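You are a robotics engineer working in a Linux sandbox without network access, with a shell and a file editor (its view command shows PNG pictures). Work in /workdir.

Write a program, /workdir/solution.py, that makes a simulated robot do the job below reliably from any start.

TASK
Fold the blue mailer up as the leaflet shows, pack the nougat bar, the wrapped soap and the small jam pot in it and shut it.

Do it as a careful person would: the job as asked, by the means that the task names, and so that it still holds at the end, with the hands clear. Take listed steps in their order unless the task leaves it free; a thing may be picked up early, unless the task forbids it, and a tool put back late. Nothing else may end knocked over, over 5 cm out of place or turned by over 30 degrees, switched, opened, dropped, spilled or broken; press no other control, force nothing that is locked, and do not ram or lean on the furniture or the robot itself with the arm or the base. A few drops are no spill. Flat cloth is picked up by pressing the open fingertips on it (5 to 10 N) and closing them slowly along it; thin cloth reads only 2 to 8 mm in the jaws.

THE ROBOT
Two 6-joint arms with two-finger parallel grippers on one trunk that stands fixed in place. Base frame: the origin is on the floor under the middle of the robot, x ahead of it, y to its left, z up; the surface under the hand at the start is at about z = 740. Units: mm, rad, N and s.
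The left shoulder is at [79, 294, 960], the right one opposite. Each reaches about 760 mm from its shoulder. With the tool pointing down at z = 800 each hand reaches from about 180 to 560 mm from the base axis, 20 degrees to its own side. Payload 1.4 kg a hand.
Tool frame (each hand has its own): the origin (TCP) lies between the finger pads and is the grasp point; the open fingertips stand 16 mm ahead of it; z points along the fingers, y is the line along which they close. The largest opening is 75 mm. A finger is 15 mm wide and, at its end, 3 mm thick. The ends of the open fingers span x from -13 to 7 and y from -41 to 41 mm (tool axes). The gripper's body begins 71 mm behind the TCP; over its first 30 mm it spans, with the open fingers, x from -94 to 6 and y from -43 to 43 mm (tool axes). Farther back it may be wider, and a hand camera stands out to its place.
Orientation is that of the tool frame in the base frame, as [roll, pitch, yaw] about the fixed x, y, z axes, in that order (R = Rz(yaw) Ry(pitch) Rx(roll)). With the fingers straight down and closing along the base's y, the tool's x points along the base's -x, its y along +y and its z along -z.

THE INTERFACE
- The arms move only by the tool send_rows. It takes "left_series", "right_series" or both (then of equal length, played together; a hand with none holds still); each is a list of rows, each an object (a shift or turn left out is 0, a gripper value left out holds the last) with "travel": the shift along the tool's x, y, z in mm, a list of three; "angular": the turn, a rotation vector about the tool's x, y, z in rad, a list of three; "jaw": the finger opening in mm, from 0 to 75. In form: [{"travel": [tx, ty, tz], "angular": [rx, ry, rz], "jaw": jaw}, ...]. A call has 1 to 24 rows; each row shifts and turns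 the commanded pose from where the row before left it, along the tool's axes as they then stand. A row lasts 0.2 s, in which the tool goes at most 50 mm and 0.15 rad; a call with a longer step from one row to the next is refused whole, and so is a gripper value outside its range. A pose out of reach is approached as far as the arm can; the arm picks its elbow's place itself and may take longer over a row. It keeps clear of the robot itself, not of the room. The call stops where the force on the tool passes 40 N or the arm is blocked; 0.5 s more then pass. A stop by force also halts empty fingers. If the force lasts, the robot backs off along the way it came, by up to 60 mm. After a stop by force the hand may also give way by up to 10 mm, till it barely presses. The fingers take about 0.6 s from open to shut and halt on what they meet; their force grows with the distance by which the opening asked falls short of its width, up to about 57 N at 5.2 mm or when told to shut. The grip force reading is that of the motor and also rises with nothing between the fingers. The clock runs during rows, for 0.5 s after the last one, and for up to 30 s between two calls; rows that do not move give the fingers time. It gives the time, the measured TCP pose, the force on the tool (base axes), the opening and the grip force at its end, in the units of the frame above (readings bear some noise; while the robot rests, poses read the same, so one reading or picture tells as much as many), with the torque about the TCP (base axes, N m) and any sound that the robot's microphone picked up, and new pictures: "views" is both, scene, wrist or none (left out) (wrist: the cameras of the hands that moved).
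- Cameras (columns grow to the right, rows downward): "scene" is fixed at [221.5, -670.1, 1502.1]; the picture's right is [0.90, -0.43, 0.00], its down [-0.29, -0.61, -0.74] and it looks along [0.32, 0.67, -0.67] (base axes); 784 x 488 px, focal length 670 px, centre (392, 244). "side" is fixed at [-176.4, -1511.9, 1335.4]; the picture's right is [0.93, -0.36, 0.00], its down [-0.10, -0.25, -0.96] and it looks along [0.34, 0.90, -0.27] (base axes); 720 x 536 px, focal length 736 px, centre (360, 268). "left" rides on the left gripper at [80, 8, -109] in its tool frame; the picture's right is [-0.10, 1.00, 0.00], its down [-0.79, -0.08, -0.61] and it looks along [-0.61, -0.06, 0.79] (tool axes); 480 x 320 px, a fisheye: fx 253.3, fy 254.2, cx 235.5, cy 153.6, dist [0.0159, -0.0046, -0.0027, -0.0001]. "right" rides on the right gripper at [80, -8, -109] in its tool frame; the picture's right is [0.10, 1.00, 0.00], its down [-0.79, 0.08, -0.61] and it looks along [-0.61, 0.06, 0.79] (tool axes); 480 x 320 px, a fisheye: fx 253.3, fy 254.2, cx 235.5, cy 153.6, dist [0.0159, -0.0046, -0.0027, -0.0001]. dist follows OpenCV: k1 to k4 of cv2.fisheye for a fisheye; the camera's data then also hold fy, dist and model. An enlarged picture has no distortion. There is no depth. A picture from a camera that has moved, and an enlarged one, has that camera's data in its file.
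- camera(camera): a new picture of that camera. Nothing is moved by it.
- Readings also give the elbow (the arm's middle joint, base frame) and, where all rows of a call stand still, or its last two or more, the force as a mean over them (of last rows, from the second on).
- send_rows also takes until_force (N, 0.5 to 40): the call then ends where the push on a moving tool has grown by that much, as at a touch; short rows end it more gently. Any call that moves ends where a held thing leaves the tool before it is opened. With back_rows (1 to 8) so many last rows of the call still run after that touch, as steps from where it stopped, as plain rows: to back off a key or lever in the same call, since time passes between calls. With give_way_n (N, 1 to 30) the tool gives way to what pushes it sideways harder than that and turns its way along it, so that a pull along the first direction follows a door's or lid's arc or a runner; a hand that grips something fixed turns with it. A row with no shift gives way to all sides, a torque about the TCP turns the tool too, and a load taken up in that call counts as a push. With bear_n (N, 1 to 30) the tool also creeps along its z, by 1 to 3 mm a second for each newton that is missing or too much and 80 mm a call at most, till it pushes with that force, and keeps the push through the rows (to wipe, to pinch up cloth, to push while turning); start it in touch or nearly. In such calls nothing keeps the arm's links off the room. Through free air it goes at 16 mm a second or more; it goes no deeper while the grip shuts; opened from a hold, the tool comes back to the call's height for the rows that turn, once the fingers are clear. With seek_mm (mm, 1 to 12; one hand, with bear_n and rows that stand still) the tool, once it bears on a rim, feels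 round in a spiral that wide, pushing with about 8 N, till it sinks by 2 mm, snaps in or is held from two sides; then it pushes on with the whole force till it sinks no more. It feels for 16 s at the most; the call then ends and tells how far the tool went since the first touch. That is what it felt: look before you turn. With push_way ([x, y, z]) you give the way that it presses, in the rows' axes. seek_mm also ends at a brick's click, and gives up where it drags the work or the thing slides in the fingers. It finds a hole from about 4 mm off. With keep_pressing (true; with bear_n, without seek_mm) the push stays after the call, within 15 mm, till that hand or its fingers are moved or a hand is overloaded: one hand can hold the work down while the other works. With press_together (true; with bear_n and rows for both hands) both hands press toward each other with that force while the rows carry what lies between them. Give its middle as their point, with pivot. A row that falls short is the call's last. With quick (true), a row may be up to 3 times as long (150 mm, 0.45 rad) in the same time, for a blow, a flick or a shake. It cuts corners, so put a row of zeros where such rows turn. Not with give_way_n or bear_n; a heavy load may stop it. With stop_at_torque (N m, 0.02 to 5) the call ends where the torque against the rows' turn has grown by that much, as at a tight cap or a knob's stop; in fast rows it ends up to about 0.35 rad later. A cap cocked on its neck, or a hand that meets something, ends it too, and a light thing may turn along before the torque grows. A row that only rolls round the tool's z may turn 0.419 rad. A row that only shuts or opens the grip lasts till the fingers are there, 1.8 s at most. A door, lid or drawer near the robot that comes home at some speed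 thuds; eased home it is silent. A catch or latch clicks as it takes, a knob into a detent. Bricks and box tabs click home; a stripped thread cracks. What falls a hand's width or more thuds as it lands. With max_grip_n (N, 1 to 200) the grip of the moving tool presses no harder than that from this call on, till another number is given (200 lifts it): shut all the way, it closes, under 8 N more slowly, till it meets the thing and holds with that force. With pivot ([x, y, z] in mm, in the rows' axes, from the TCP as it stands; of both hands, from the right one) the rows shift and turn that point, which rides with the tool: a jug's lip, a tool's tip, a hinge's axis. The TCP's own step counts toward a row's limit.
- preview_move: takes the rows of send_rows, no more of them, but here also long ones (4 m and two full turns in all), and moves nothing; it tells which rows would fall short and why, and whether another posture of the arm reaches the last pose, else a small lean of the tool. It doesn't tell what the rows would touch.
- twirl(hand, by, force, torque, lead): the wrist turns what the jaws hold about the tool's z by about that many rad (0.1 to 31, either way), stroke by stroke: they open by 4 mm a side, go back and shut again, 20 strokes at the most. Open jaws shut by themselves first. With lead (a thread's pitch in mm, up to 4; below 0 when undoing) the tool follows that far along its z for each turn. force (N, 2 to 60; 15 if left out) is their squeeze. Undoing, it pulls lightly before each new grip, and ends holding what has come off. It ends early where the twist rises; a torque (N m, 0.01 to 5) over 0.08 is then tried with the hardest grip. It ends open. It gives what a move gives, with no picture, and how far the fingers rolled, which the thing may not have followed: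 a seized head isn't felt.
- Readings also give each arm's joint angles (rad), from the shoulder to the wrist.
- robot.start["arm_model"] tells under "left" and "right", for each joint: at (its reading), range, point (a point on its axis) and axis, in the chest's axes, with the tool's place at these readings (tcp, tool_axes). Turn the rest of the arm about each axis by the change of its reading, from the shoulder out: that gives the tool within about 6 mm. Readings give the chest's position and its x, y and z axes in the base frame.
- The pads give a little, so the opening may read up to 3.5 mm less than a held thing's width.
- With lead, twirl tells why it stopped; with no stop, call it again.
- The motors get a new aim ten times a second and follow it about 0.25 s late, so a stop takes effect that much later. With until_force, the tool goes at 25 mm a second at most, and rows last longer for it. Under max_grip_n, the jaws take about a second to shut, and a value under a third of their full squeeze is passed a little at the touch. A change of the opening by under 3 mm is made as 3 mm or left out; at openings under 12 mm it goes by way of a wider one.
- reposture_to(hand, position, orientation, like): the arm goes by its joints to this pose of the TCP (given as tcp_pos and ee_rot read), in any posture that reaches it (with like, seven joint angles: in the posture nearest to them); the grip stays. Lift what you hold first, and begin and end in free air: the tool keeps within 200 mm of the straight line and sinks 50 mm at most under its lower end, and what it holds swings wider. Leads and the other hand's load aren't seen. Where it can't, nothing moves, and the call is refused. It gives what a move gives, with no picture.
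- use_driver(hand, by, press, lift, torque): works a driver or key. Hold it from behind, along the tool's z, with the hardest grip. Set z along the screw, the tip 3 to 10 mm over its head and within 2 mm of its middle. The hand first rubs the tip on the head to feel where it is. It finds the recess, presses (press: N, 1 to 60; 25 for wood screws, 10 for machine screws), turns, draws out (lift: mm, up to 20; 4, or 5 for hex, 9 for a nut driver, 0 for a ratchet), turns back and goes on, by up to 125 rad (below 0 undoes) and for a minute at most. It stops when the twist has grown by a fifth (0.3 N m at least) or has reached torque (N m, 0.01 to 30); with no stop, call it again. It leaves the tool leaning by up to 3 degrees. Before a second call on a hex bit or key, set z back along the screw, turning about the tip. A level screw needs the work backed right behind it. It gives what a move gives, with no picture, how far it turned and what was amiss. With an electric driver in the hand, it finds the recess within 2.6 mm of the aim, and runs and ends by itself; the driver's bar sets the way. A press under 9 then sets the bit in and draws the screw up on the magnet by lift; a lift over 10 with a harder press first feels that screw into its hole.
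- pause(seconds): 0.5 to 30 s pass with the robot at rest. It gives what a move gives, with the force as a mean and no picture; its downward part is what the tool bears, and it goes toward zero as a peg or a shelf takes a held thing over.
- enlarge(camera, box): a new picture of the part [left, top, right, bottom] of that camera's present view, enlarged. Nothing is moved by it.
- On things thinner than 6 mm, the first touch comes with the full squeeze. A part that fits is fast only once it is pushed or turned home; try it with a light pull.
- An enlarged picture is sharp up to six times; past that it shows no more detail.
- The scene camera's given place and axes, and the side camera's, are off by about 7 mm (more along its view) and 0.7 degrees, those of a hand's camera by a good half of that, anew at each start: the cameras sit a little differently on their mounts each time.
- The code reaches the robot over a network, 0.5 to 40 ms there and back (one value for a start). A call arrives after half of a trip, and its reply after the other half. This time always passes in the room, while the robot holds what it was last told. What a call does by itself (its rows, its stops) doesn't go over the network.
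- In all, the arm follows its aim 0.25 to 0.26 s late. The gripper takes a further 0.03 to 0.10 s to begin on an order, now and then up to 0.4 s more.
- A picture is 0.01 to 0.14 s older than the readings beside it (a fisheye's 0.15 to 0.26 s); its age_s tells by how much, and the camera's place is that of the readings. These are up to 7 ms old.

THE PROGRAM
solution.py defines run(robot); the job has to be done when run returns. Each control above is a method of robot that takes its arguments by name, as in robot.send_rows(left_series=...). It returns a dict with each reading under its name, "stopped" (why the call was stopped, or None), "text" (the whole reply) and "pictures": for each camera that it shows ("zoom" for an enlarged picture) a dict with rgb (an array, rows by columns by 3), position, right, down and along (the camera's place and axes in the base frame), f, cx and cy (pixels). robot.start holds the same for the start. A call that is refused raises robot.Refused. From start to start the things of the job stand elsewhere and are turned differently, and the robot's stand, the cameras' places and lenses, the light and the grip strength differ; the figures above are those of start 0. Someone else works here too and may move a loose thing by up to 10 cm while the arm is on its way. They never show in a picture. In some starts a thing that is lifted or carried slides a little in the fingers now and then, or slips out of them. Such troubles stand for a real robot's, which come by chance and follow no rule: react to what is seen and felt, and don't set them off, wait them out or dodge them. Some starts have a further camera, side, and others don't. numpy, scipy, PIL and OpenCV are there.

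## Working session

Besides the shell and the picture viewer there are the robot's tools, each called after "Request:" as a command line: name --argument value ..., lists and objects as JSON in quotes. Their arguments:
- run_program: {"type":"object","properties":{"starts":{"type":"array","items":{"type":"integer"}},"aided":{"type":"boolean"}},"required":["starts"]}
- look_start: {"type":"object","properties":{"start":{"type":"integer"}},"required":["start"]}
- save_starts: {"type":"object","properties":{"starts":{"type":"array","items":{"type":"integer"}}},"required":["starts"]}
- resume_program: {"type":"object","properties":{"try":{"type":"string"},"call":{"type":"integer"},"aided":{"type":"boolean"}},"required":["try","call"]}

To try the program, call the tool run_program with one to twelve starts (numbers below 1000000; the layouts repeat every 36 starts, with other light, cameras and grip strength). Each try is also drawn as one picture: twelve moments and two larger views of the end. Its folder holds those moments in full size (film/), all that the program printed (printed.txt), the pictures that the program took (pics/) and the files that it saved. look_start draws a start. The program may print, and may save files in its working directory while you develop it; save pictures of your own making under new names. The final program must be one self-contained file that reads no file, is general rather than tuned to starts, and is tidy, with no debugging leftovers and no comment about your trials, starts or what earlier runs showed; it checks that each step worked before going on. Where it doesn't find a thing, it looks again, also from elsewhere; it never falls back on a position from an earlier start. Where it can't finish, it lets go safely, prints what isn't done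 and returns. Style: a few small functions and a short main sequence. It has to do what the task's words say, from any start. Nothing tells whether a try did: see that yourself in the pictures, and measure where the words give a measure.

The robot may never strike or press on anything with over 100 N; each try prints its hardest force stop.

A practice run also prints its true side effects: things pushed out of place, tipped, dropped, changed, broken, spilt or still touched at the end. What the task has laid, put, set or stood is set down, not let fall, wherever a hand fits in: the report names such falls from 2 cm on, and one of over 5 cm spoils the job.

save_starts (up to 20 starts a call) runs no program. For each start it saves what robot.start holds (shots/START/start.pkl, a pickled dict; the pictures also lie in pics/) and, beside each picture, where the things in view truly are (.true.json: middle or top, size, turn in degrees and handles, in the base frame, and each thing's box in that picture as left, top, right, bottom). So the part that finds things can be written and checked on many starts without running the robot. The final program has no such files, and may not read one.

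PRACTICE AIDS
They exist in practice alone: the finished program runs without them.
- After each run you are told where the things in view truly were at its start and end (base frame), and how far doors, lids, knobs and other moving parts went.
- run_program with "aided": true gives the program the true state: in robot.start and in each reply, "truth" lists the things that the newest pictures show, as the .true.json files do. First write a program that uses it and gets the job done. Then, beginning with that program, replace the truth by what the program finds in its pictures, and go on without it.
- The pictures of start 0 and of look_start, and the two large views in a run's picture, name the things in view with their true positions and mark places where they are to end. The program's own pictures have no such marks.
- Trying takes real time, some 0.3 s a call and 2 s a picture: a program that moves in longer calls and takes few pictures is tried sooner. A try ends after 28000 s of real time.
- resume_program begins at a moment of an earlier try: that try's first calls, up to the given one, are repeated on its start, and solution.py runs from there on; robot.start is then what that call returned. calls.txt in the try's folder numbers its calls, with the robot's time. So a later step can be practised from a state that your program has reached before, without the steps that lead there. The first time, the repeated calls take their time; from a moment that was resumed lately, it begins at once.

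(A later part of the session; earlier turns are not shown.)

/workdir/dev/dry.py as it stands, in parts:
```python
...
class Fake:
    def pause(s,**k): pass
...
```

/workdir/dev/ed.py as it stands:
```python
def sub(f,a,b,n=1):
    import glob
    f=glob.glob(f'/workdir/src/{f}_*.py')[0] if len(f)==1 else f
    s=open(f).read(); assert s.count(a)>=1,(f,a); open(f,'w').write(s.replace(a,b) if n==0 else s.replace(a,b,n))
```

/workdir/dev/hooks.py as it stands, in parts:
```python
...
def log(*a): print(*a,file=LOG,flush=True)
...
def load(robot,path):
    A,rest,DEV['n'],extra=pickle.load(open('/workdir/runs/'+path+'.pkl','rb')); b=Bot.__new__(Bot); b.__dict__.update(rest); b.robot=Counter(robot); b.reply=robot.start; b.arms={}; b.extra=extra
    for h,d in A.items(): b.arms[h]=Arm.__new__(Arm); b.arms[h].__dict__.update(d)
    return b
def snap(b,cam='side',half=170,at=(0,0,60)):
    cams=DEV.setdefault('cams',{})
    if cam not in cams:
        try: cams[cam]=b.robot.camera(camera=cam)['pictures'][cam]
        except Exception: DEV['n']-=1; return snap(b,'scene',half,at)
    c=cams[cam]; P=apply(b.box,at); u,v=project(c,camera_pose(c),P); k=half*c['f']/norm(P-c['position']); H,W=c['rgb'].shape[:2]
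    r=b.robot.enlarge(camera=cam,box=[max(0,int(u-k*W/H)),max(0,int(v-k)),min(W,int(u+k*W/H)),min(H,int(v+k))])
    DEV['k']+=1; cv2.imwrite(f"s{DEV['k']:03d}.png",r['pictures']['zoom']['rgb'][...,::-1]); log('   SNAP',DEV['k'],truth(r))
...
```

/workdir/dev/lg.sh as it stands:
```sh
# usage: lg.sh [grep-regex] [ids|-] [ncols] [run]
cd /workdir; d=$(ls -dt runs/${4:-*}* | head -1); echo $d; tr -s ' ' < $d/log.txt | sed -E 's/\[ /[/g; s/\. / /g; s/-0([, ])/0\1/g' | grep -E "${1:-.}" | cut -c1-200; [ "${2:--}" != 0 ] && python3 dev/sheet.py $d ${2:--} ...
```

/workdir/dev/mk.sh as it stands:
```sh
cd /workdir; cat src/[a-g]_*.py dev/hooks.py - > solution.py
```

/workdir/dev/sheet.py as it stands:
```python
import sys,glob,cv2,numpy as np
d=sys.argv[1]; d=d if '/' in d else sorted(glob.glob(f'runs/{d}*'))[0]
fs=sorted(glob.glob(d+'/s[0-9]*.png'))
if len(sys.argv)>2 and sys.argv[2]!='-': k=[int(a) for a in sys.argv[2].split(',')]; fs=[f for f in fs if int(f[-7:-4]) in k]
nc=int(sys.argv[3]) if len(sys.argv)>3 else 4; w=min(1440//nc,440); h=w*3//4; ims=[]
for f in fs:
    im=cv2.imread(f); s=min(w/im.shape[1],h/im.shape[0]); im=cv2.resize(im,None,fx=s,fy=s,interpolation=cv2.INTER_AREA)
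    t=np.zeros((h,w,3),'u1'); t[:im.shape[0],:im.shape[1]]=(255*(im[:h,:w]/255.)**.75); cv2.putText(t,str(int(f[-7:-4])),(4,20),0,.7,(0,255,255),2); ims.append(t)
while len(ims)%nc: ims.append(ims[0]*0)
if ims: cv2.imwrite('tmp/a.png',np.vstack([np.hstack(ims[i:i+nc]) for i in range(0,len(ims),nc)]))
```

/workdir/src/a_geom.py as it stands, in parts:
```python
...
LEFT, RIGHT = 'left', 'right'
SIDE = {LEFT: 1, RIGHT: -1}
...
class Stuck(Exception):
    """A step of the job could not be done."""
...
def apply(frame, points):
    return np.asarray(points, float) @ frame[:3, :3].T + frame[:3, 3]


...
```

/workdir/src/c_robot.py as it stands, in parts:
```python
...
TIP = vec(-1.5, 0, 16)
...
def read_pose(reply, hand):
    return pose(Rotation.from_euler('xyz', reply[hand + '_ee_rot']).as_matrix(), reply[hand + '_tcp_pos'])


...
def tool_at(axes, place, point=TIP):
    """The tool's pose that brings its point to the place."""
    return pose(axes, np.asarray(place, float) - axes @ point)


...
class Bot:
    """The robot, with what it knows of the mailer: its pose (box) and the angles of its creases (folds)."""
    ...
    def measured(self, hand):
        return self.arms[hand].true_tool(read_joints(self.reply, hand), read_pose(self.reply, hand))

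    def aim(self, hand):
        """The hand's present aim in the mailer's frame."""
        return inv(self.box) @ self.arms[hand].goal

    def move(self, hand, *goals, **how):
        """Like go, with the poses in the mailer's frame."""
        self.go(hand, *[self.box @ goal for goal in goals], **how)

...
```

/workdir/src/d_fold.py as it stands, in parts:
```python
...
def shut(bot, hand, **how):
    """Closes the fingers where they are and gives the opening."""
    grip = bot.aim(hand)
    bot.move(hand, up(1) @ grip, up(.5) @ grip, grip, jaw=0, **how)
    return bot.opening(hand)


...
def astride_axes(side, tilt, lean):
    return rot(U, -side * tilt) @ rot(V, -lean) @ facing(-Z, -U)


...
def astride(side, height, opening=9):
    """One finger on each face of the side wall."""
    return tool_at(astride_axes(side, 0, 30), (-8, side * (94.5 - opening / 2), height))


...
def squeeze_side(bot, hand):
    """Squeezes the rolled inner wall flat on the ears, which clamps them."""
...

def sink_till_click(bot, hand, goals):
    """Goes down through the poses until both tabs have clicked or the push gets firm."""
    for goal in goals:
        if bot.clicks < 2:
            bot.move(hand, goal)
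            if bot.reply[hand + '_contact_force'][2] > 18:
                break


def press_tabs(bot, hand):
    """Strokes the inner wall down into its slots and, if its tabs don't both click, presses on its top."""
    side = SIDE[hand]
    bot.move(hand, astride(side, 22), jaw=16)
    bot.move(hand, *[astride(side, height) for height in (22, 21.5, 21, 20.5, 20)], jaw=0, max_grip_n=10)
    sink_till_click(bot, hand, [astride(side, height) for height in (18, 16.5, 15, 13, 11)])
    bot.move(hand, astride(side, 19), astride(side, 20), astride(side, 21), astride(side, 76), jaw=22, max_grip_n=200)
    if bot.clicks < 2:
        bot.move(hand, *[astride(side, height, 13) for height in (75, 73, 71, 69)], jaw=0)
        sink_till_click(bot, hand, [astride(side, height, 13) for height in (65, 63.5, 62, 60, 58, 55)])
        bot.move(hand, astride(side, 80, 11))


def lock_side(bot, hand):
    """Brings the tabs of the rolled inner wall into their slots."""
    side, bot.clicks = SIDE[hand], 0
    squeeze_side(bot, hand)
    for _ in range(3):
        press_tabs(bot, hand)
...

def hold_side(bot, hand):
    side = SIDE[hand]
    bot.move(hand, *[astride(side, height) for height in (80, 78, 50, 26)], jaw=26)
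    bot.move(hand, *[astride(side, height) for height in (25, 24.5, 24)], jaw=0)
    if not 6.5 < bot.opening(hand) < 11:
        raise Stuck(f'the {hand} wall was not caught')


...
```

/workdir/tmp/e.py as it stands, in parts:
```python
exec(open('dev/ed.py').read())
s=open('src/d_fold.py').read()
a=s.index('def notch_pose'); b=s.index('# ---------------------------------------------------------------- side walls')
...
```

```bash
cd /workdir; sh dev/lg.sh . 0
```

```text
runs/067_start14
SAVED right_back_wall at call 168
169 r 249 right_back_wall to -24,-105,87 e 0,0,0 F 3,1,-1 w 30.1 | liw=121 lwt=59 fw=89 bw=82 [397,-178,0] y-10 t0
 LOOK 1 r right_back_wall n=164/337 d [-2 0 1 -2 -3 1.] box 397,-180,-10.5 f=87.6(89.1) b=80.9(81.5) l=0.5(?) rbe=87.0(88.5) | 397,-178,0] y-10 t0
172 r 252 right_back_wall to 25,-90,31 e 0,-3,1 F -1,1,2 w 30.1 | liw=121 lwt=59 fw=89 [397,-178,0] y-10 t0
173 r 253 right_back_wall to 25,-90,31 e -1,-1,1 F 2,4,1 w 2.2 | liw=121 lwt=59 fw=89 [397,-179,0] y-11 t0
174 l 254 right_back_wall to -4,96,15 e 3,-3,5 F 3,-4,5 w 8.7 | liw=120 lwt=60 fw=89 [397,-180,1] y-11 t0
175 r 256 right_back_wall to 21,-90,27 e 0,-1,2 F -2,-1,15 w 2.2 | liw=119 lwt=60 fw=89 [397,-180,0] y-11 t0
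176 l 257 right_back_wall to -4,96,15 e 3,-2,4 F 1,-4,4 w 8.4 | liw=119 lwt=60 fw=89 [397,-180,0] y-11 t0
177 r 258 right_back_wall to 6,-90,72 e -1,0,-1 F 0,-1,-3 w 30.1 | liw=119 lwt=60 fw=89 [397,-180,1] y-11 t0
178 r 259 right_back_wall to -24,-105,87 e -1,2,3 F 2,3,-2 w 30.1 | liw=119 lwt=60 fw=89 bw=84 [397,-180,1] y-11 t0
 LOOK 2 r right_back_wall n=171/343 d [-1 0 -2 1 -2 0.] box 398,-182,-11.0 f=87.4(89.0) b=84.0(84.2) l=0.0(?) rbe=87.0(88.6) | 397,-180,1] y-11 t0
181 r 262 right_back_wall to 23,-90,30 e -1,-3,3 F -1,0,2 w 30.1 | liw=119 lwt=60 fw=89 [397,-180,1] y-11 t0
182 r 263 right_back_wall to 23,-90,30 e -1,0,3 F -1,1,4 w 2.2 | liw=120 lwt=60 fw=89 [398,-181,0] y-11 t0
183 l 265 right_back_wall to -6,97,15 e 4,-4,4 F -3,2,4 w 8.7 | liw=119 lwt=60 fw=89 [398,-181,0] y-11 t0
184 r 266 right_back_wall to 21,-90,27 e -2,0,1 F -9,-2,21 w 2.2 | liw=119 lwt=60 fw=89 [397,-180,0] y-11 t0
185 l 267 right_back_wall to -6,97,15 e 4,-3,4 F 0,0,4 w 8.4 | liw=119 lwt=60 fw=89 [397,-181,0] y-11 t0
186 r 269 right_back_wall to 6,-90,72 e -1,-2,2 F 4,1,-2 w 30.1 | liw=119 lwt=61 fw=89 [398,-181,1] y-11 t0
187 r 270 right_back_wall to -24,-105,87 e 4,-2,3 F 3,2,0 w 30.1 | liw=119 lwt=61 fw=89 [398,-181,1] y-11 t0
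 LOOK 3 r right_back_wall n=163/322 d [0 0 1 1 0 0.] box 398,-182,-10.8 f=87.3(88.8) b=86.8(?) l=-0.3(?) rbe=87.0(88.6) | 398,-181,1] y-11 t0
190 r 272 right_back_wall to -24,-180,97 e 3,-3,1 F 3,1,-2 w 30.1 | liw=119 lwt=61 fw=89 bw=87 [398,-181,1] y-10 t0
SAVED raise_side_right at call 190
191 r 275 raise_side to -8,-125,24 e -1,-4,2 F 0,0,2 w 0.0 | liw=119 lwt=60 fw=89 [398,-180,1] y-11 t0
192 r 277 raise_side to -8,-255,135 e -4,-2,1 F -2,4,0 w 0.0 | liw=119 lwt=60 fw=89 bw=87 [398,-180,1] y-10 t0
193 l 278 raise_side to -6,101,38 e -2,1,-2 F 5,-4,-3 w 8.1 | liw=119 lwt=60 fw=89 bw=87 [394,-173,37] y-10 t13
194 r 279 raise_side to -8,-185,57 e -1,2,0 F 2,-4,-3 w 0.0 | liw=119 lwt=60 row=5 fw=89 bw=87 [395,-170,36] y-10 t13
195 l 281 raise_side to -6,98,16 e 2,-4,4 F -4,3,3 w 8.1 | liw=119 riw=7 lwt=61 rwt=8 row=28 fw=89 [398,-181,4] y-10 t2
196 l 282 raise_side to -6,98,15 e 1,-3,2 F -1,-1,15 w 8.1 | liw=119 lwt=61 riw=8 rwt=8 row=30 fw=89 [398,-181,2] y-10 t1
197 r 284 raise_side to -8,-119,80 e -1,-2,3 F 1,-2,2 w 70.1 | liw=119 lwt=60 riw=6 rwt=7 row=85 [398,-181,1] y-10 t1
198 r 285 raise_side to -8,-71,58 e 0,-2,4 F 0,-3,4 w 70.1 | liw=119 rwt=51 riw=13 lwt=60 [398,-181,1] y-10 t1
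199 r 287 raise_side to -8,-77,17 e 5,1,6 F -1,-1,3 w 36.6 | liw=120 riw=44 rwt=99 lwt=60 fw=88 [399,-180,1] y-10 t0
SAVED lock_side_right at call 199
 TEXT 200 stopped in row 6 (right hand): the held thing left the tool; the commanded pose is now the measured one
202 r 291 squeeze_side to -8,-90,13 e 4,2,1 F 0,0,0 w 11.2 | liw=119 riw=108 lwt=60 rwt=70 fw=88 [399,-180,1] y-10 t0
203 r 293 squeeze_side to -8,-90,15 e 3,1,0 F -1,0,0 w 8.4 | liw=119 riw=105 lwt=61 rwt=75 fw=88 [398,-180,1] y-10 t0
204 r 294 press_tabs to -8,-90,22 e 1,0,0 F 2,1,-1 w 15.5 | liw=119 riw=103 rwt=76 lwt=61 fw=88 [398,-180,1] y-10 t0
205 r 296 press_tabs to -8,-90,20 e 0,1,1 F -4,-1,6 w 8.7 | liw=119 riw=103 rwt=77 lwt=60 fw=88 [398,-181,0] y-10 t0
206 r 297 sink_till_click to -8,-90,18 e 0,0,3 F -5,-2,12 w 8.7 | liw=119 riw=103 rwt=77 lwt=60 fw=88 [398,-181,0] y-10 t0
207 r 297 sink_till_click to -8,-90,16 e 1,0,3 F -8,-2,20 w 8.7 | liw=119 riw=103 rwt=77 lwt=60 fw=88 [398,-181,0] y-10 t0
208 r 299 press_tabs to -8,-90,76 e -2,1,0 F 0,-1,-3 w 21.7 | liw=119 lwt=61 rwt=77 riw=102 [398,-181,1] y-10 t0
209 r 300 press_tabs to -8,-88,69 e 0,0,0 F -1,1,2 w 0.0 | liw=119 rwt=77 lwt=61 riw=102 [398,-181,1] y-10 t0
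210 r 301 sink_till_click to -8,-88,65 e 0,0,0 F -1,-1,3 w 0.0 | liw=119 rwt=79 lwt=61 riw=100 [398,-181,1] y-10 t0
 TEXT 211 heard: click, click
211 r 302 sink_till_click to -8,-88,63 e 0,0,1 F 0,0,5 w 0.0 | liw=119 rwt=80 lwt=61 riw=99 [398,-181,0] y-10 t0
212 r 302 press_tabs to -8,-89,80 e -1,0,-2 F 0,0,-2 w 0.0 | liw=119 lwt=61 rwt=80 riw=99 [398,-181,1] y-10 t0
213 r 304 hold_side to -8,-90,26 e 0,0,-2 F -2,0,3 w 26.0 | liw=119 riw=99 rwt=80 lwt=61 fw=88 [399,-181,1] y-10 t0
214 r 305 hold_side to -8,-90,24 e 0,1,0 F -1,0,-1 w 8.7 | liw=119 riw=100 rwt=81 lwt=61 fw=88 [399,-181,1] y-10 t0
SAVED lock_side_left at call 214
215 l 306 squeeze_side to -8,90,13 e 0,0,-5 F 4,-3,-3 w 11.2 | riw=100 liw=122 rwt=81 lwt=55 fw=88 [399,-183,1] y-10 t0
216 l 308 squeeze_side to -8,90,14 e -1,2,-6 F 5,-4,1 w 8.4 | riw=100 liw=122 rwt=81 lwt=58 fw=88 [398,-181,1] y-10 t0
217 l 309 press_tabs to -8,90,22 e -1,0,-4 F 3,-5,-3 w 16.7 | liw=119 riw=100 rwt=81 lwt=52 fw=88 [399,-181,1] y-10 t0
218 l 311 press_tabs to -8,90,20 e -2,2,-3 F 4,-3,0 w 9.0 | liw=120 riw=100 rwt=80 lwt=59 fw=88 [399,-182,1] y-10 t0
219 l 312 sink_till_click to -8,90,18 e -2,2,-2 F 1,0,2 w 9.0 | liw=120 riw=100 rwt=80 lwt=60 fw=88 [399,-182,1] y-10 t0
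220 l 312 sink_till_click to -8,90,16 e -1,2,-1 F 0,0,5 w 9.0 | liw=120 riw=100 rwt=80 lwt=60 fw=88 [399,-182,1] y-10 t0
221 l 313 sink_till_click to -8,90,15 e -1,2,0 F 1,-1,5 w 9.0 | liw=119 riw=100 rwt=80 lwt=60 fw=88 [399,-182,1] y-10 t0
222 l 314 sink_till_click to -8,90,13 e -1,2,2 F -5,5,10 w 9.0 | liw=119 riw=100 rwt=80 lwt=60 fw=88 [399,-182,1] y-10 t0
223 l 315 sink_till_click to -8,90,11 e -1,2,2 F -6,5,11 w 9.0 | liw=119 riw=100 rwt=80 lwt=61 fw=88 [399,-182,1] y-10 t0
224 l 316 press_tabs to -8,90,76 e -3,1,-6 F 2,-1,-3 w 22.0 | riw=100 lwt=33 rwt=80 liw=76 low=85 [400,-181,1] y-11 t0
225 l 318 press_tabs to -8,88,69 e -1,1,-2 F -3,3,0 w 0.0 | riw=100 liw=82 rwt=80 lwt=36 lfe=87 low=63 [400,-182,1] y-11 t0
226 l 318 sink_till_click to -8,88,65 e 0,1,0 F 3,-3,7 w 0.0 | riw=100 liw=82 rwt=80 lwt=36 lfe=87 low=63 [400,-182,1] y-11 t0
227 l 319 sink_till_click to -8,88,63 e -1,1,1 F 1,-2,8 w 0.0 | riw=100 liw=82 rwt=80 lwt=36 lfe=87 low=63 [400,-182,1] y-11 t0
228 l 320 sink_till_click to -8,88,62 e -1,1,3 F 1,-2,9 w 0.0 | riw=100 liw=82 rwt=80 lwt=36 lfe=87 low=63 [400,-182,1] y-11 t0
229 l 320 sink_till_click to -8,88,60 e 0,1,4 F 0,-2,13 w 0.0 | riw=100 liw=82 rwt=80 lwt=36 lfe=87 low=63 [400,-182,1] y-11 t0
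230 l 321 sink_till_click to -8,88,58 e -1,1,6 F -2,1,12 w 0.0 | riw=100 liw=82 rwt=80 lwt=36 lfe=87 low=63 [400,-182,1] y-11 t0
231 l 322 sink_till_click to -8,88,55 e 0,1,8 F -2,0,16 w 0.0 | riw=100 liw=82 rwt=80 lwt=36 low=63 [400,-182,1] y-11 t0
232 l 322 press_tabs to -8,89,80 e -3,2,-5 F 0,0,-2 w 0.0 | riw=100 rwt=80 liw=76 lwt=33 lfe=87 low=56 [400,-182,1] y-11 t0
233 l 324 lock_side to -8,90,40 e -3,2,15 F -11,2,31 w 25.7 | riw=100 liw=92 rwt=80 lwt=27 lfe=92 low=60 lbe=93 [400,-182,1] y-11 t0
 TEXT 234 stopped in row 1 (left hand): the force on the tool passed its limit at 52 N (the readings are from after the stop); the commanded pose is now the mea
234 l 324 press_tabs to -7,87,64 e 0,0,0 F -2,0,12 w 15.8 | riw=100 rwt=80 lwt=28 lfe=94 low=60 lbe=96 [401,-183,1] y-12 t0
FAIL Blocked('the left hand met something')
Blocked('the left hand met something')
 SNAP 4 riw=100 rwt=80 lwt=28 lfe=94 low=60 lbe=96 [401,-183,1] y-12 t0
```

```bash
cd /workdir
cat > tmp/exp1.txt <<'E'
def run(robot):
    bot=load(robot,'067_start14/lock_side_left')
    def palm(h,lean=48,u=28): return tool_at(astride_axes(1,0,lean),(u,90,h))
    try:
        g=bot.aim(LEFT); dv=apply(g,TIP)[1]
        bot.move(LEFT, astride(1,16), astride(1,18), palm(28,34,0), palm(30), jaw=13, step=10, turn=4)
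        for h in (24,20,17,14,12,10,8,6,4,2,0):
            bot.move(LEFT, palm(h))
            if bot.clicks>3 or bot.reply['left_contact_force'][2]>26: break
        snap(bot,'side',130,(0,90,60))
        shut(bot,LEFT)
        snap(bot,'scene')
    except Exception as e: log(repr(e))
E
sh dev/mk.sh < tmp/exp1.txt
```

```text
(no output)
```

Request:
resume_program --try "067_start14" --call 214 --aided true

```text
start 14: the program ran to its end; ended at 317 s after 17 calls; force stops 0; side effects: gift mailer right side is still touched; gift mailer right inner is still touched; gift mailer left side is still touched; gift mailer left inner is still touched; gift mailer left roll is still touched; picture: runs/068_start14/film.png
truly, at the start (base frame, mm): blue mailer middle [340.0, -13.0, 741.0], turned -85.0 degrees; nougat bar middle [656.0, 179.0, 748.0], turned 156.0 degrees; blue mailer inside top [344.0, -12.0, 743.0], turned -85.0 degrees; wrapped soap middle [426.0, 208.0, 750.0], turned -96.0 degrees; small jam pot middle [552.0, 200.0, 755.0], turned -74.0 degrees; blue mailer front wall middle [253.0, -20.0, 741.0], turned to 0.0 degrees (shut 90.0, open 0.0); blue mailer right front ear middle [264.0, -134.0, 741.0], turned to -0.0 degrees (shut 90.0, open 0.0); blue mailer left inner wall middle [324.0, 178.0, 741.0], turned to 0.0 degrees (shut 90.0, open 0.0); blue mailer left wall top middle [327.0, 145.0, 741.0], turned to 0.0 degrees (shut 90.0, open 0.0); blue mailer left outer wall middle [330.0, 111.0, 741.0], turned to -0.0 degrees (shut 90.0, open 0.0); blue mailer right outer wall middle [350.0, -136.0, 741.0], turned to -0.0 degrees (shut 90.0, open 0.0); blue mailer left front ear middle [245.0, 95.0, 741.0], turned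 to -0.0 degrees (shut 90.0, open 0.0); blue mailer right wall top middle [352.0, -170.0, 741.0], turned to 0.0 degrees (shut 90.0, open 0.0); blue mailer left back ear middle [416.0, 109.0, 741.0], turned to 0.0 degrees (shut 90.0, open 0.0); blue mailer back wall middle [427.0, -6.0, 741.0], turned to -0.0 degrees (shut 90.0, open 0.0); blue mailer right inner wall middle [355.0, -203.0, 741.0], turned to 0.0 degrees (shut 90.0, open 0.0)
truly, at the end (base frame, mm): blue mailer middle [412.0, -192.0, 743.0], turned -106.0 degrees; nougat bar middle [656.0, 179.0, 748.0], turned 156.0 degrees; wrapped soap middle [426.0, 208.0, 750.0], turned -96.0 degrees; small jam pot middle [552.0, 200.0, 755.0], turned -74.0 degrees; blue mailer left outer wall middle [437.0, -102.0, 773.0], turned to 90.4 degrees (shut 90.0, open 0.0); blue mailer left inner wall middle [435.0, -108.0, 775.0], turned to 107.6 degrees (shut 90.0, open 0.0); blue mailer right front ear middle [356.0, -269.0, 774.0], turned to 89.8 degrees (shut 90.0, open 0.0); blue mailer right inner wall middle [389.0, -275.0, 776.0], turned to 100.0 degrees (shut 90.0, open 0.0); blue mailer right outer wall middle [387.0, -281.0, 775.0], turned to 90.3 degrees (shut 90.0, open 0.0); blue mailer right wall top middle [388.0, -277.0, 805.0], turned to 80.4 degrees (shut 90.0, open 0.0); blue mailer left front ear middle [405.0, -96.0, 772.0], turned to 89.9 degrees (shut 90.0, open 0.0); blue mailer left back ear middle [468.0, -114.0, 773.0], turned to 89.9 degrees (shut 90.0, open 0.0); blue mailer left wall top middle [436.0, -105.0, 804.0], turned to 72.6 degrees (shut 90.0, open 0.0); blue mailer right back ear middle [420.0, -287.0, 774.0], turned to 89.8 degrees (shut 90.0, open 0.0); blue mailer front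 wall middle [356.0, -176.0, 773.0], turned to 88.0 degrees (shut 90.0, open 0.0); blue mailer back wall middle [468.0, -207.0, 774.0], turned to 87.1 degrees (shut 90.0, open 0.0)
truly, parts that move: blue mailer front wall turns from 90 (shut) to 0 (open) degrees: 0 at the start, 0 to 89.1 on the way, 88 at the end; blue mailer right front ear turns from 90 (shut) to 0 (open) degrees: -0 at the start, -0 to 91.7 on the way, 89.8 at the end; blue mailer left inner wall turns from 90 (shut) to 0 (open) degrees: 0 at the start, 0 to 121.2 on the way, 107.6 at the end; blue mailer left wall top turns from 90 (shut) to 0 (open) degrees: 0 at the start, 0 to 72.6 on the way, 72.6 at the end; blue mailer left outer wall turns from 90 (shut) to 0 (open) degrees: -0 at the start, -0 to 90.4 on the way, 90.4 at the end; blue mailer right outer wall turns from 90 (shut) to 0 (open) degrees: -0 at the start, -0 to 90.4 on the way, 90.3 at the end; blue mailer left front ear turns from 90 (shut) to 0 (open) degrees: -0 at the start, -0 to 90.1 on the way, 89.9 at the end; blue mailer right wall top turns from 90 (shut) to 0 (open) degrees: 0 at the start, 0 to 99.2 on the way, 80.4 at the end
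```

```bash
cd /workdir; sh dev/lg.sh . - 2
```

```text
runs/068_start14
215 l 308 run to 28,90,30 e -9,1,-8 F -1,0,-1 w 13.0 | liw=120 riw=100 rwt=80 lwt=55 fw=88 [411,-185,3] y-13 t2
216 l 308 run to 28,90,24 e -6,1,-5 F -4,3,3 w 13.0 | liw=121 riw=100 rwt=80 lwt=54 fw=88 [410,-185,3] y-13 t2
217 l 309 run to 28,90,20 e -5,1,-3 F -7,4,7 w 13.0 | liw=121 riw=100 rwt=80 lwt=54 fw=88 [410,-185,3] y-13 t2
218 l 310 run to 28,90,17 e -5,1,-1 F -7,5,9 w 13.0 | liw=120 riw=100 rwt=80 lwt=55 fw=88 [410,-185,3] y-13 t2
219 l 310 run to 28,90,14 e -4,1,1 F -8,5,12 w 13.0 | liw=117 riw=100 rwt=80 lwt=59 fw=88 [410,-186,3] y-13 t2
220 l 311 run to 28,90,12 e -3,1,3 F -7,3,13 w 13.0 | liw=115 riw=100 rwt=80 lwt=61 fw=88 [410,-186,3] y-13 t2
221 l 312 run to 28,90,10 e -3,0,5 F -7,3,15 w 13.3 | liw=112 riw=100 rwt=80 lwt=64 fw=88 [410,-187,2] y-14 t1
222 l 313 run to 28,90,8 e -3,0,6 F -8,2,15 w 13.0 | liw=111 riw=100 rwt=80 lwt=66 fw=88 [410,-187,2] y-14 t1
223 l 313 run to 28,90,6 e -2,0,7 F -10,5,19 w 13.3 | liw=108 riw=100 rwt=80 lwt=69 fw=88 [409,-187,2] y-14 t1
224 l 314 run to 28,90,4 e -1,-1,9 F -12,5,22 w 13.3 | liw=108 riw=100 rwt=80 lwt=69 fw=88 [409,-188,2] y-15 t1
225 l 315 run to 28,90,2 e 1,-2,11 F -12,6,23 w 13.6 | liw=108 riw=100 rwt=80 lwt=69 fw=88 [410,-189,2] y-15 t1
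226 l 316 run to 28,90,0 e 3,-3,13 F -13,7,26 w 13.9 | liw=108 riw=100 rwt=80 lwt=69 fw=88 [411,-191,2] y-16 t1
 SNAP 1 liw=108 riw=100 rwt=80 lwt=69 fw=88 [411,-191,2] y-16 t1
229 l 317 run to 28,90,0 e 3,-3,13 F -9,4,23 w 9.0 | liw=108 riw=100 rwt=80 lwt=73 fw=88 [412,-192,2] y-16 t1
 SNAP 2 liw=108 riw=100 rwt=80 lwt=73 fw=88 [412,-192,2] y-16 t1
```

View /workdir/tmp/a.png

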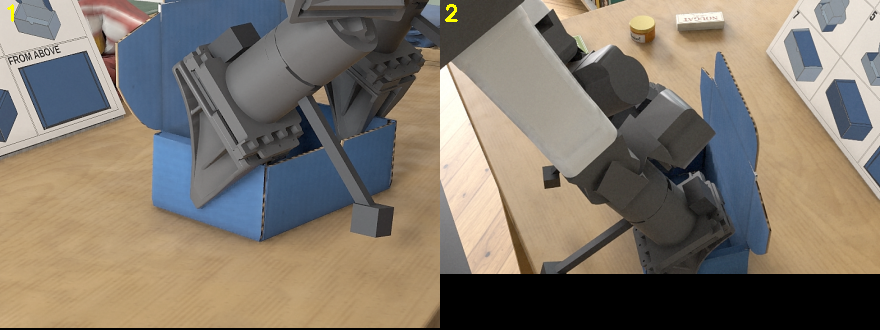

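```bash
cd /workdir; grep -n "TEXT" runs/063_start0/log.txt | cut -c1-140; python3 - <<'E'
import re,glob
for f in ['runs/063_start0/log.txt']+sorted(glob.glob('runs/05[5-7]*/log.txt')):
    L=open(f).read().split('\n')
    for i,l in enumerate(L):
        if 'TEXT' in l and 'stopped' in l:
            h='l' if '(right hand)' in l else 'r'
            before=[x for x in L[:i] if re.match(rf'\d+ {h} ',x)][-1:]
            after=[x for x in L[i:] if re.match(rf'\d+ {h} ',x)][:9]
            print(f,l[:90]); print('   B',[x.split('|')[0] for x in before]); print('   A',[' '.join(x.split('|')[0].split()[3:10]) for x in after][::2])
E
```

```text
9:   TEXT 15 right hand out of reach, approached as far as the arm can: row 11 (row 11: the arm would meet the robot's body; short by 4.0 mm
10:   TEXT 16 right hand out of reach, approached as far as the arm can: row 1 (row 1: the arm would meet the robot's body; short by 4.0 mm 
11:   TEXT 17 right hand out of reach, approached as far as the arm can: row 1 (row 1: the arm would meet the robot's body; short by 4.0 mm 
136:   TEXT 167 stopped in row 6 (left hand): the held thing left the tool; the commanded pose is now the measured one
153:   TEXT 185 heard: click, click
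169:   TEXT 198 stopped in row 6 (right hand): the held thing left the tool; the commanded pose is now the measured one
194:   TEXT 224 heard: click, click
runs/063_start0/log.txt    TEXT 167 stopped in row 6 (left hand): the held thing left the tool; the commanded pose
   B ['163 r 253 raise_side to 10,-90,13 e -1,1,-1 F -4,-4,10 w 2.2 ']
   A ['release_side to 0,-180,113 e -0,-0,2 F 2,3,0', 'raise_side to -8,-113,101 e 0,0,-1 F 3,2,0', 'raise_side to -8,-119,80 e -0,-1,0 F 0,-2,2', 'lock_side to -8,-77,17 e 6,-1,1 F -2,-2,4', 'lock_side to -8,-90,15 e -0,-1,-1 F 1,1,-2']
runs/063_start0/log.txt    TEXT 198 stopped in row 6 (right hand): the held thing left the tool; the commanded pos
   B ['194 l 293 raise_side to -8,90,24 e -3,1,1 F -7,5,10 w 8.6 ']
   A ['carry to 35,71,30 e -1,-0,-2 F -6,5,0', 'release_side to -18,180,124 e -1,-0,-6 F -2,-0,-1', 'pack_goods to -327,237,84 e 0,-1,-1 F -0,-0,2', 'pack to -312,235,14 e -2,-0,-0 F -0,-1,-1', 'pack to -30,175,53 e -2,-1,-4 F -8,1,0']
runs/055_start1/log.txt    TEXT 167 stopped in row 4 (right hand): the force on the tool passed its limit at 55 N 
   B []
   A []
runs/056_start1/log.txt    TEXT 168 stopped in row 6 (right hand): the held thing left the tool; the commanded pos
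   B []
   A []
runs/056_start1/log.txt    TEXT 174 heard: click, click | stopped in row 4 (right hand): the force on the tool pas
   B []
   A []
runs/057_start1/log.txt    TEXT 168 stopped in row 6 (right hand): the held thing left the tool; the commanded pos
   B []
   A ['carry to 35,71,30 e -3,2,-2 F 5,-4,-1']
```

```bash
cd /workdir; cat > tmp/exp1.txt <<'E'
def run(robot):
    bot=load(robot,'067_start14/lock_side_right')
    r=robot.pause(seconds=.5); log(r['left_contact_force'],r['left_tcp_pos'])
    side, widths = -1, (38, 32, 25, 18, 11)
    orig=Bot.send
    def send(s,hand,ticks,o,again=2):
        if hand==LEFT:
            log('other resend skipped', s.reply['text'][:900]); r=robot.pause(seconds=1); log(r['left_contact_force'],r['left_tcp_pos'],ticks[0][0][:3,3]); s.arms[LEFT].sent=ticks[0][0]; return
        orig(s,hand,ticks,o,again)
    Bot.send=send
    squeeze_side(bot,RIGHT)
    Bot.send=orig
    def palm(h,side,lean=48,u=28): return tool_at(astride_axes(side,0,lean),(u,side*90,h))
    def press(hand):
        side=SIDE[hand]; bot.clicks=0
        bot.move(hand, astride(side,16), astride(side,20), palm(32,side,34,0), palm(32,side), jaw=13, step=10, turn=4)
        bot.move(hand, *[palm(h,side) for h in (30,28,26,24)], jaw=0, max_grip_n=8)
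        for h in (20,17,14,12,10,8,6,4):
            bot.move(hand, palm(h,side))
            if bot.clicks>1 or bot.reply[hand+'_contact_force'][2]>27: break
    try:
        press(RIGHT)
        bot.move(RIGHT, *[astride(-1, height) for height in (25, 24.5, 24)], jaw=16, max_grip_n=200, turn=4)
        shut(bot,RIGHT)
        press(LEFT)
    except Exception as e: log(repr(e))
E
sh dev/mk.sh < tmp/exp1.txt
```

```text
(no output)
```

Request:
resume_program --try "067_start14" --call 199 --aided true

```text
start 14: the program ran to its end; ended at 309 s after 18 calls; force stops 0; side effects: gift mailer right side is still touched; gift mailer right inner is still touched; gift mailer left side is still touched; gift mailer left inner is still touched; picture: runs/069_start14/film.png
truly, at the start (base frame, mm): blue mailer middle [340.0, -13.0, 741.0], turned -85.0 degrees; nougat bar middle [656.0, 179.0, 748.0], turned 156.0 degrees; blue mailer inside top [344.0, -12.0, 743.0], turned -85.0 degrees; wrapped soap middle [426.0, 208.0, 750.0], turned -96.0 degrees; small jam pot middle [552.0, 200.0, 755.0], turned -74.0 degrees; blue mailer front wall middle [253.0, -20.0, 741.0], turned to 0.0 degrees (shut 90.0, open 0.0); blue mailer right front ear middle [264.0, -134.0, 741.0], turned to -0.0 degrees (shut 90.0, open 0.0); blue mailer left inner wall middle [324.0, 178.0, 741.0], turned to 0.0 degrees (shut 90.0, open 0.0); blue mailer left wall top middle [327.0, 145.0, 741.0], turned to 0.0 degrees (shut 90.0, open 0.0); blue mailer left outer wall middle [330.0, 111.0, 741.0], turned to -0.0 degrees (shut 90.0, open 0.0); blue mailer right outer wall middle [350.0, -136.0, 741.0], turned to -0.0 degrees (shut 90.0, open 0.0); blue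 mailer left front ear middle [245.0, 95.0, 741.0], turned to -0.0 degrees (shut 90.0, open 0.0); blue mailer right wall top middle [352.0, -170.0, 741.0], turned to 0.0 degrees (shut 90.0, open 0.0); blue mailer left back ear middle [416.0, 109.0, 741.0], turned to 0.0 degrees (shut 90.0, open 0.0); blue mailer back wall middle [427.0, -6.0, 741.0], turned to -0.0 degrees (shut 90.0, open 0.0); blue mailer right inner wall middle [355.0, -203.0, 741.0], turned to 0.0 degrees (shut 90.0, open 0.0)
truly, at the end (base frame, mm): blue mailer middle [415.0, -195.0, 743.0], turned -106.0 degrees; nougat bar middle [656.0, 179.0, 748.0], turned 156.0 degrees; wrapped soap middle [426.0, 208.0, 750.0], turned -96.0 degrees; small jam pot middle [552.0, 200.0, 755.0], turned -74.0 degrees; blue mailer left inner wall middle [439.0, -111.0, 776.0], turned to 119.2 degrees (shut 90.0, open 0.0); blue mailer left outer wall middle [441.0, -105.0, 772.0], turned to 90.4 degrees (shut 90.0, open 0.0); blue mailer right front ear middle [360.0, -273.0, 775.0], turned to 89.6 degrees (shut 90.0, open 0.0); blue mailer left front ear middle [409.0, -99.0, 771.0], turned to 90.0 degrees (shut 90.0, open 0.0); blue mailer right inner wall middle [392.0, -278.0, 777.0], turned to 99.3 degrees (shut 90.0, open 0.0); blue mailer right outer wall middle [390.0, -284.0, 776.0], turned to 90.0 degrees (shut 90.0, open 0.0); blue mailer left wall top middle [440.0, -108.0, 804.0], turned to 60.4 degrees (shut 90.0, open 0.0); blue mailer right wall top middle [391.0, -280.0, 807.0], turned to 81.1 degrees (shut 90.0, open 0.0); blue mailer left back ear middle [472.0, -117.0, 772.0], turned to 90.0 degrees (shut 90.0, open 0.0); blue mailer right back ear middle [423.0, -290.0, 776.0], turned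 to 89.6 degrees (shut 90.0, open 0.0); blue mailer front wall middle [360.0, -179.0, 774.0], turned to 88.4 degrees (shut 90.0, open 0.0); blue mailer left lid wing middle [504.0, -109.0, 858.0], turned to 0.0 degrees (shut 90.0, open 0.0)
truly, parts that move: blue mailer front wall turns from 90 (shut) to 0 (open) degrees: 0 at the start, 0 to 89.1 on the way, 88.4 at the end; blue mailer right front ear turns from 90 (shut) to 0 (open) degrees: -0 at the start, -0 to 91.7 on the way, 89.6 at the end; blue mailer left inner wall turns from 90 (shut) to 0 (open) degrees: 0 at the start, 0 to 121.7 on the way, 119.2 at the end; blue mailer left wall top turns from 90 (shut) to 0 (open) degrees: 0 at the start, 0 to 60.8 on the way, 60.4 at the end; blue mailer left outer wall turns from 90 (shut) to 0 (open) degrees: -0 at the start, -0 to 90.4 on the way, 90.4 at the end; blue mailer right outer wall turns from 90 (shut) to 0 (open) degrees: -0 at the start, -0 to 90.4 on the way, 90 at the end; blue mailer left front ear turns from 90 (shut) to 0 (open) degrees: -0 at the start, -0 to 90 on the way, 90 at the end; blue mailer right wall top turns from 90 (shut) to 0 (open) degrees: 0 at the start, 0 to 99.2 on the way, 81.1 at the end
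```

```bash
cd /workdir; sh dev/lg.sh . 0
```

```text
runs/069_start14
[-0.9, -0.7, 15.5] [401.0, -99.9, 779.0]
200 r 290 squeeze_side to -8,-90,13 e 5,2,2 F 1,0,0 w 11.2 | liw=119 riw=108 lwt=60 rwt=70 fw=88 [399,-180,1] y-10 t0
201 r 291 squeeze_side to -8,-90,15 e 5,1,1 F -2,1,0 w 8.4 | liw=119 riw=106 lwt=60 rwt=75 fw=88 [398,-180,1] y-10 t0
202 r 293 press to 28,-90,32 e -1,0,0 F 0,1,3 w 12.4 | liw=119 riw=100 rwt=80 lwt=60 [399,-180,1] y-10 t0
 TEXT 203 heard: click, click
203 r 295 press to 28,-90,24 e 4,1,6 F -8,-1,15 w 9.0 | liw=120 riw=100 rwt=80 lwt=60 [401,-180,0] y-9 t0
204 r 295 press to 28,-90,20 e 7,2,10 F -11,-1,19 w 9.0 | liw=120 riw=100 rwt=80 lwt=60 [403,-180,0] y-8 t0
205 r 297 run to -8,-90,24 e 1,-1,1 F -2,-1,0 w 16.1 | liw=119 riw=99 lwt=61 rwt=80 fw=88 [402,-180,1] y-9 t0
206 r 298 run to -8,-90,24 e 0,1,2 F -2,0,-1 w 8.7 | liw=119 riw=100 lwt=61 rwt=81 fw=88 [401,-181,1] y-9 t0
207 l 301 press to 28,90,32 e -7,0,-3 F 4,-5,-2 w 12.7 | liw=122 riw=99 lwt=53 rwt=81 fw=88 [412,-187,4] y-13 t1
208 l 303 press to 28,90,24 e -5,0,1 F -4,1,4 w 8.7 | liw=121 riw=99 lwt=58 rwt=81 fw=88 [413,-190,3] y-13 t2
209 l 304 press to 28,90,20 e -4,-1,4 F -5,2,9 w 8.7 | liw=120 riw=99 lwt=59 rwt=81 fw=88 [413,-190,3] y-14 t2
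210 l 304 press to 28,90,17 e -3,-1,6 F -7,2,12 w 8.7 | liw=120 riw=99 lwt=60 rwt=81 fw=88 [413,-191,3] y-14 t1
211 l 305 press to 28,90,14 e -2,-2,7 F -8,2,15 w 9.0 | liw=120 riw=99 lwt=60 rwt=81 fw=88 [413,-192,2] y-15 t1
212 l 306 press to 28,90,12 e -1,-3,9 F -10,5,15 w 9.0 | liw=120 riw=99 lwt=60 rwt=81 fw=88 [413,-192,2] y-15 t1
213 l 306 press to 28,90,10 e 0,-3,11 F -9,2,15 w 9.0 | liw=120 riw=99 lwt=60 rwt=81 fw=88 [414,-193,2] y-15 t1
214 l 307 press to 28,90,8 e 1,-3,13 F -13,6,19 w 9.0 | liw=119 riw=99 lwt=60 rwt=81 fw=88 [414,-194,2] y-15 t1
215 l 308 press to 28,90,6 e 1,-4,14 F -13,6,19 w 9.3 | liw=119 riw=99 lwt=60 rwt=81 fw=88 [414,-194,2] y-15 t1
216 l 308 press to 28,90,4 e 3,-4,16 F -13,7,20 w 9.3 | liw=119 riw=99 lwt=60 rwt=81 fw=88 [415,-195,2] y-16 t1
```

```bash
cd /workdir; python3 - <<'E'
exec(open('dev/ed.py').read())
s=open('src/d_fold.py').read()
a=s.index('def sink_till_click'); b=s.index('def hold_side')
s=s[:a]+'''def press_tabs(bot, hand):
    """Leans the hand till its palm lies on the double wall, and presses the wall's tabs into their slots."""
    def palm(height, u=24):
        return tool_at(astride_axes(side, 0, 47), (u, side * 90, height))

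    side, bot.clicks = SIDE[hand], 0
    bot.move(hand, astride(side, 16), astride(side, 20), palm(30, 0), palm(30, 38), palm(26), jaw=13, step=10, turn=4,
             max_grip_n=200)
    for press in 11, 15, 19, 21:
        bot.move(hand, palm(20), palm(17), palm(15), palm(15), jaw=12, push=-press * Z)
        bot.move(hand, palm(14.8), palm(14.6), palm(14.4), jaw=0, push=-press * Z)
        if bot.clicks > (press < 15):
            bot.move(hand, palm(15), palm(20), palm(26), astride(side, 26), jaw=18, turn=5)
            return
    raise Stuck(f'the tabs of the {hand} wall did not click')


'''+s[b:]
open('src/d_fold.py','w').write(s)
E
cat > tmp/exp1.txt <<'E'
def run(robot):
    bot=load(robot,'067_start14/lock_side_right')
    log(robot.start['left_contact_force'],robot.start['left_tcp_pos'],robot.start['right_grip_width'])
    r=robot.pause(seconds=1); log(r['left_contact_force'],r['left_tcp_pos'])
    bot.arms[RIGHT].sent=read_pose(r,RIGHT); bot.arms[RIGHT].goal=bot.measured(RIGHT); bot.reply=r
    try:
        bot.move(RIGHT, *[astride(-1, 12+k, w-2) for k,w in enumerate((18,11))], jaw=(18,11))
        bot.move(RIGHT, *[astride(-1, height) for height in (13.5, 14, 14.5)], jaw=0)
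        press_tabs(bot,RIGHT)
        shut(bot,RIGHT,push=-10*Z)
        press_tabs(bot,LEFT)
        bot.move(LEFT,astride(1,90),jaw=26)
    except Exception as e: log(repr(e))
E
sh dev/mk.sh < tmp/exp1.txt
```

```text
(no output)
```

Request:
resume_program --try "067_start14" --call 200 --aided true

```text
start 14: the program ran to its end; ended at 320 s after 17 calls; force stops 0; side effects: gift mailer right side is still touched; gift mailer right inner is still touched; gift mailer left side is still touched; gift mailer left inner is still touched; gift mailer left roll is still touched; picture: runs/070_start14/film.png
truly, at the start (base frame, mm): blue mailer middle [340.0, -13.0, 741.0], turned -85.0 degrees; nougat bar middle [656.0, 179.0, 748.0], turned 156.0 degrees; blue mailer inside top [344.0, -12.0, 743.0], turned -85.0 degrees; wrapped soap middle [426.0, 208.0, 750.0], turned -96.0 degrees; small jam pot middle [552.0, 200.0, 755.0], turned -74.0 degrees; blue mailer front wall middle [253.0, -20.0, 741.0], turned to 0.0 degrees (shut 90.0, open 0.0); blue mailer right front ear middle [264.0, -134.0, 741.0], turned to -0.0 degrees (shut 90.0, open 0.0); blue mailer left inner wall middle [324.0, 178.0, 741.0], turned to 0.0 degrees (shut 90.0, open 0.0); blue mailer left wall top middle [327.0, 145.0, 741.0], turned to 0.0 degrees (shut 90.0, open 0.0); blue mailer left outer wall middle [330.0, 111.0, 741.0], turned to -0.0 degrees (shut 90.0, open 0.0); blue mailer right outer wall middle [350.0, -136.0, 741.0], turned to -0.0 degrees (shut 90.0, open 0.0); blue mailer left front ear middle [245.0, 95.0, 741.0], turned to -0.0 degrees (shut 90.0, open 0.0); blue mailer right wall top middle [352.0, -170.0, 741.0], turned to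 0.0 degrees (shut 90.0, open 0.0); blue mailer left back ear middle [416.0, 109.0, 741.0], turned to 0.0 degrees (shut 90.0, open 0.0); blue mailer back wall middle [427.0, -6.0, 741.0], turned to -0.0 degrees (shut 90.0, open 0.0); blue mailer right inner wall middle [355.0, -203.0, 741.0], turned to 0.0 degrees (shut 90.0, open 0.0)
truly, at the end (base frame, mm): blue mailer middle [404.0, -187.0, 741.0], turned -103.0 degrees; nougat bar middle [656.0, 179.0, 748.0], turned 156.0 degrees; wrapped soap middle [426.0, 208.0, 750.0], turned -96.0 degrees; small jam pot middle [552.0, 200.0, 755.0], turned -74.0 degrees; blue mailer left outer wall middle [425.0, -96.0, 772.0], turned to 90.3 degrees (shut 90.0, open 0.0); blue mailer left inner wall middle [423.0, -102.0, 775.0], turned to 109.1 degrees (shut 90.0, open 0.0); blue mailer right front ear middle [351.0, -267.0, 772.0], turned to 89.8 degrees (shut 90.0, open 0.0); blue mailer right inner wall middle [384.0, -271.0, 772.0], turned to 89.0 degrees (shut 90.0, open 0.0); blue mailer right outer wall middle [383.0, -278.0, 772.0], turned to 90.3 degrees (shut 90.0, open 0.0); blue mailer left back ear middle [457.0, -107.0, 772.0], turned to 89.8 degrees (shut 90.0, open 0.0); blue mailer right wall top middle [383.0, -274.0, 802.0], turned to 91.5 degrees (shut 90.0, open 0.0); blue mailer left wall top middle [424.0, -100.0, 804.0], turned to 71.0 degrees (shut 90.0, open 0.0); blue mailer left front ear middle [392.0, -92.0, 772.0], turned to 89.8 degrees (shut 90.0, open 0.0); blue mailer right back ear middle [416.0, -282.0, 772.0], turned to 89.8 degrees (shut 90.0, open 0.0); blue mailer front wall middle [347.0, -174.0, 772.0], turned to 86.4 degrees (shut 90.0, open 0.0); blue mailer back wall middle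 [461.0, -200.0, 772.0], turned to 86.6 degrees (shut 90.0, open 0.0)
truly, parts that move: blue mailer front wall turns from 90 (shut) to 0 (open) degrees: 0 at the start, 0 to 88.5 on the way, 86.4 at the end; blue mailer right front ear turns from 90 (shut) to 0 (open) degrees: -0 at the start, -0 to 90.1 on the way, 89.8 at the end; blue mailer left inner wall turns from 90 (shut) to 0 (open) degrees: 0 at the start, 0 to 120.3 on the way, 109.1 at the end; blue mailer left wall top turns from 90 (shut) to 0 (open) degrees: 0 at the start, 0 to 72 on the way, 71 at the end; blue mailer left outer wall turns from 90 (shut) to 0 (open) degrees: -0 at the start, -0 to 90.4 on the way, 90.3 at the end; blue mailer right outer wall turns from 90 (shut) to 0 (open) degrees: -0 at the start, -0 to 90.4 on the way, 90.3 at the end; blue mailer left front ear turns from 90 (shut) to 0 (open) degrees: -0 at the start, -0 to 89.9 on the way, 89.8 at the end; blue mailer right wall top turns from 90 (shut) to 0 (open) degrees: 0 at the start, 0 to 99.2 on the way, 91.5 at the end
```

```bash
cd /workdir; sh dev/lg.sh . 0
```

```text
runs/070_start14
[-0.4, 0.5, 3.8] [402.8, -100.3, 781.8] 11.2
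[-0.2, 0.0, 3.6] [402.7, -100.3, 781.8]
200 r 293 run to -8,-90,13 e 2,1,0 F 2,2,0 w 11.5 | liw=119 riw=108 lwt=60 rwt=70 fw=88 [399,-180,1] y-10 t0
201 r 294 run to -8,-90,15 e 0,0,-1 F 1,2,-1 w 8.7 | liw=119 riw=106 lwt=60 rwt=74 fw=88 [398,-181,1] y-10 t0
202 r 297 press_tabs to 24,-90,26 e 2,1,0 F 2,2,-2 w 12.7 | liw=119 riw=102 rwt=77 lwt=60 fw=88 [398,-181,1] y-10 t0
 TEXT 203 heard: click, click
203 r 299 press_tabs to 24,-90,15 e -14,0,-9 F -10,-3,27 w 12.7 | liw=120 lwt=60 fw=88 bw=87 [397,-180,0] y-10 t0
204 r 300 press_tabs to 24,-90,14 e -13,0,-9 F -11,-1,23 w 8.7 | liw=120 lwt=60 fw=88 bw=87 [398,-180,0] y-10 t0
205 r 302 press_tabs to -8,-90,26 e -1,-1,-1 F 0,-1,-2 w 18.6 | liw=119 lwt=60 fw=88 [398,-181,1] y-10 t0
206 r 304 run to -8,-90,26 e -4,0,-3 F -1,-1,13 w 8.7 | liw=120 lwt=60 fw=88 [397,-181,0] y-10 t0
207 l 307 press_tabs to 24,90,26 e 13,-6,18 F 6,-5,-3 w 13.3 | lwt=50 liw=120 fw=88 [405,-187,0] y-14 t0
208 l 309 press_tabs to 24,90,15 e 4,-4,2 F 0,0,5 w 13.3 | liw=117 lwt=59 fw=88 bw=87 [404,-187,0] y-14 t0
209 l 310 press_tabs to 24,90,14 e 4,-2,2 F 3,-3,7 w 8.4 | liw=118 lwt=61 fw=88 bw=87 [404,-187,1] y-14 t0
210 l 312 press_tabs to 24,90,15 e 0,-3,-2 F 1,-1,14 w 10.8 | liw=109 lwt=69 fw=88 bw=87 [404,-186,1] y-13 t0
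211 l 314 press_tabs to 24,90,14 e 1,-2,-2 F 2,-3,13 w 8.7 | liw=108 lwt=72 fw=87 bw=87 [404,-186,1] y-13 t0
212 l 315 press_tabs to 24,90,15 e -2,-2,-5 F -1,1,20 w 11.5 | liw=109 lwt=70 fw=87 bw=87 [404,-186,1] y-13 t0
213 l 317 press_tabs to 24,90,14 e -1,-2,-4 F -3,4,22 w 8.4 | liw=111 lwt=69 fw=86 bw=86 [404,-186,0] y-13 t0
214 l 318 press_tabs to 24,90,15 e -2,-3,-6 F -3,2,22 w 13.0 | liw=105 lwt=70 fw=86 bw=86 [404,-186,1] y-13 t0
215 l 320 press_tabs to 24,90,14 e -2,-1,-6 F -2,2,23 w 8.4 | liw=109 lwt=71 fw=86 bw=87 [404,-187,0] y-13 t0
Stuck('the tabs of the left wall did not click')
```

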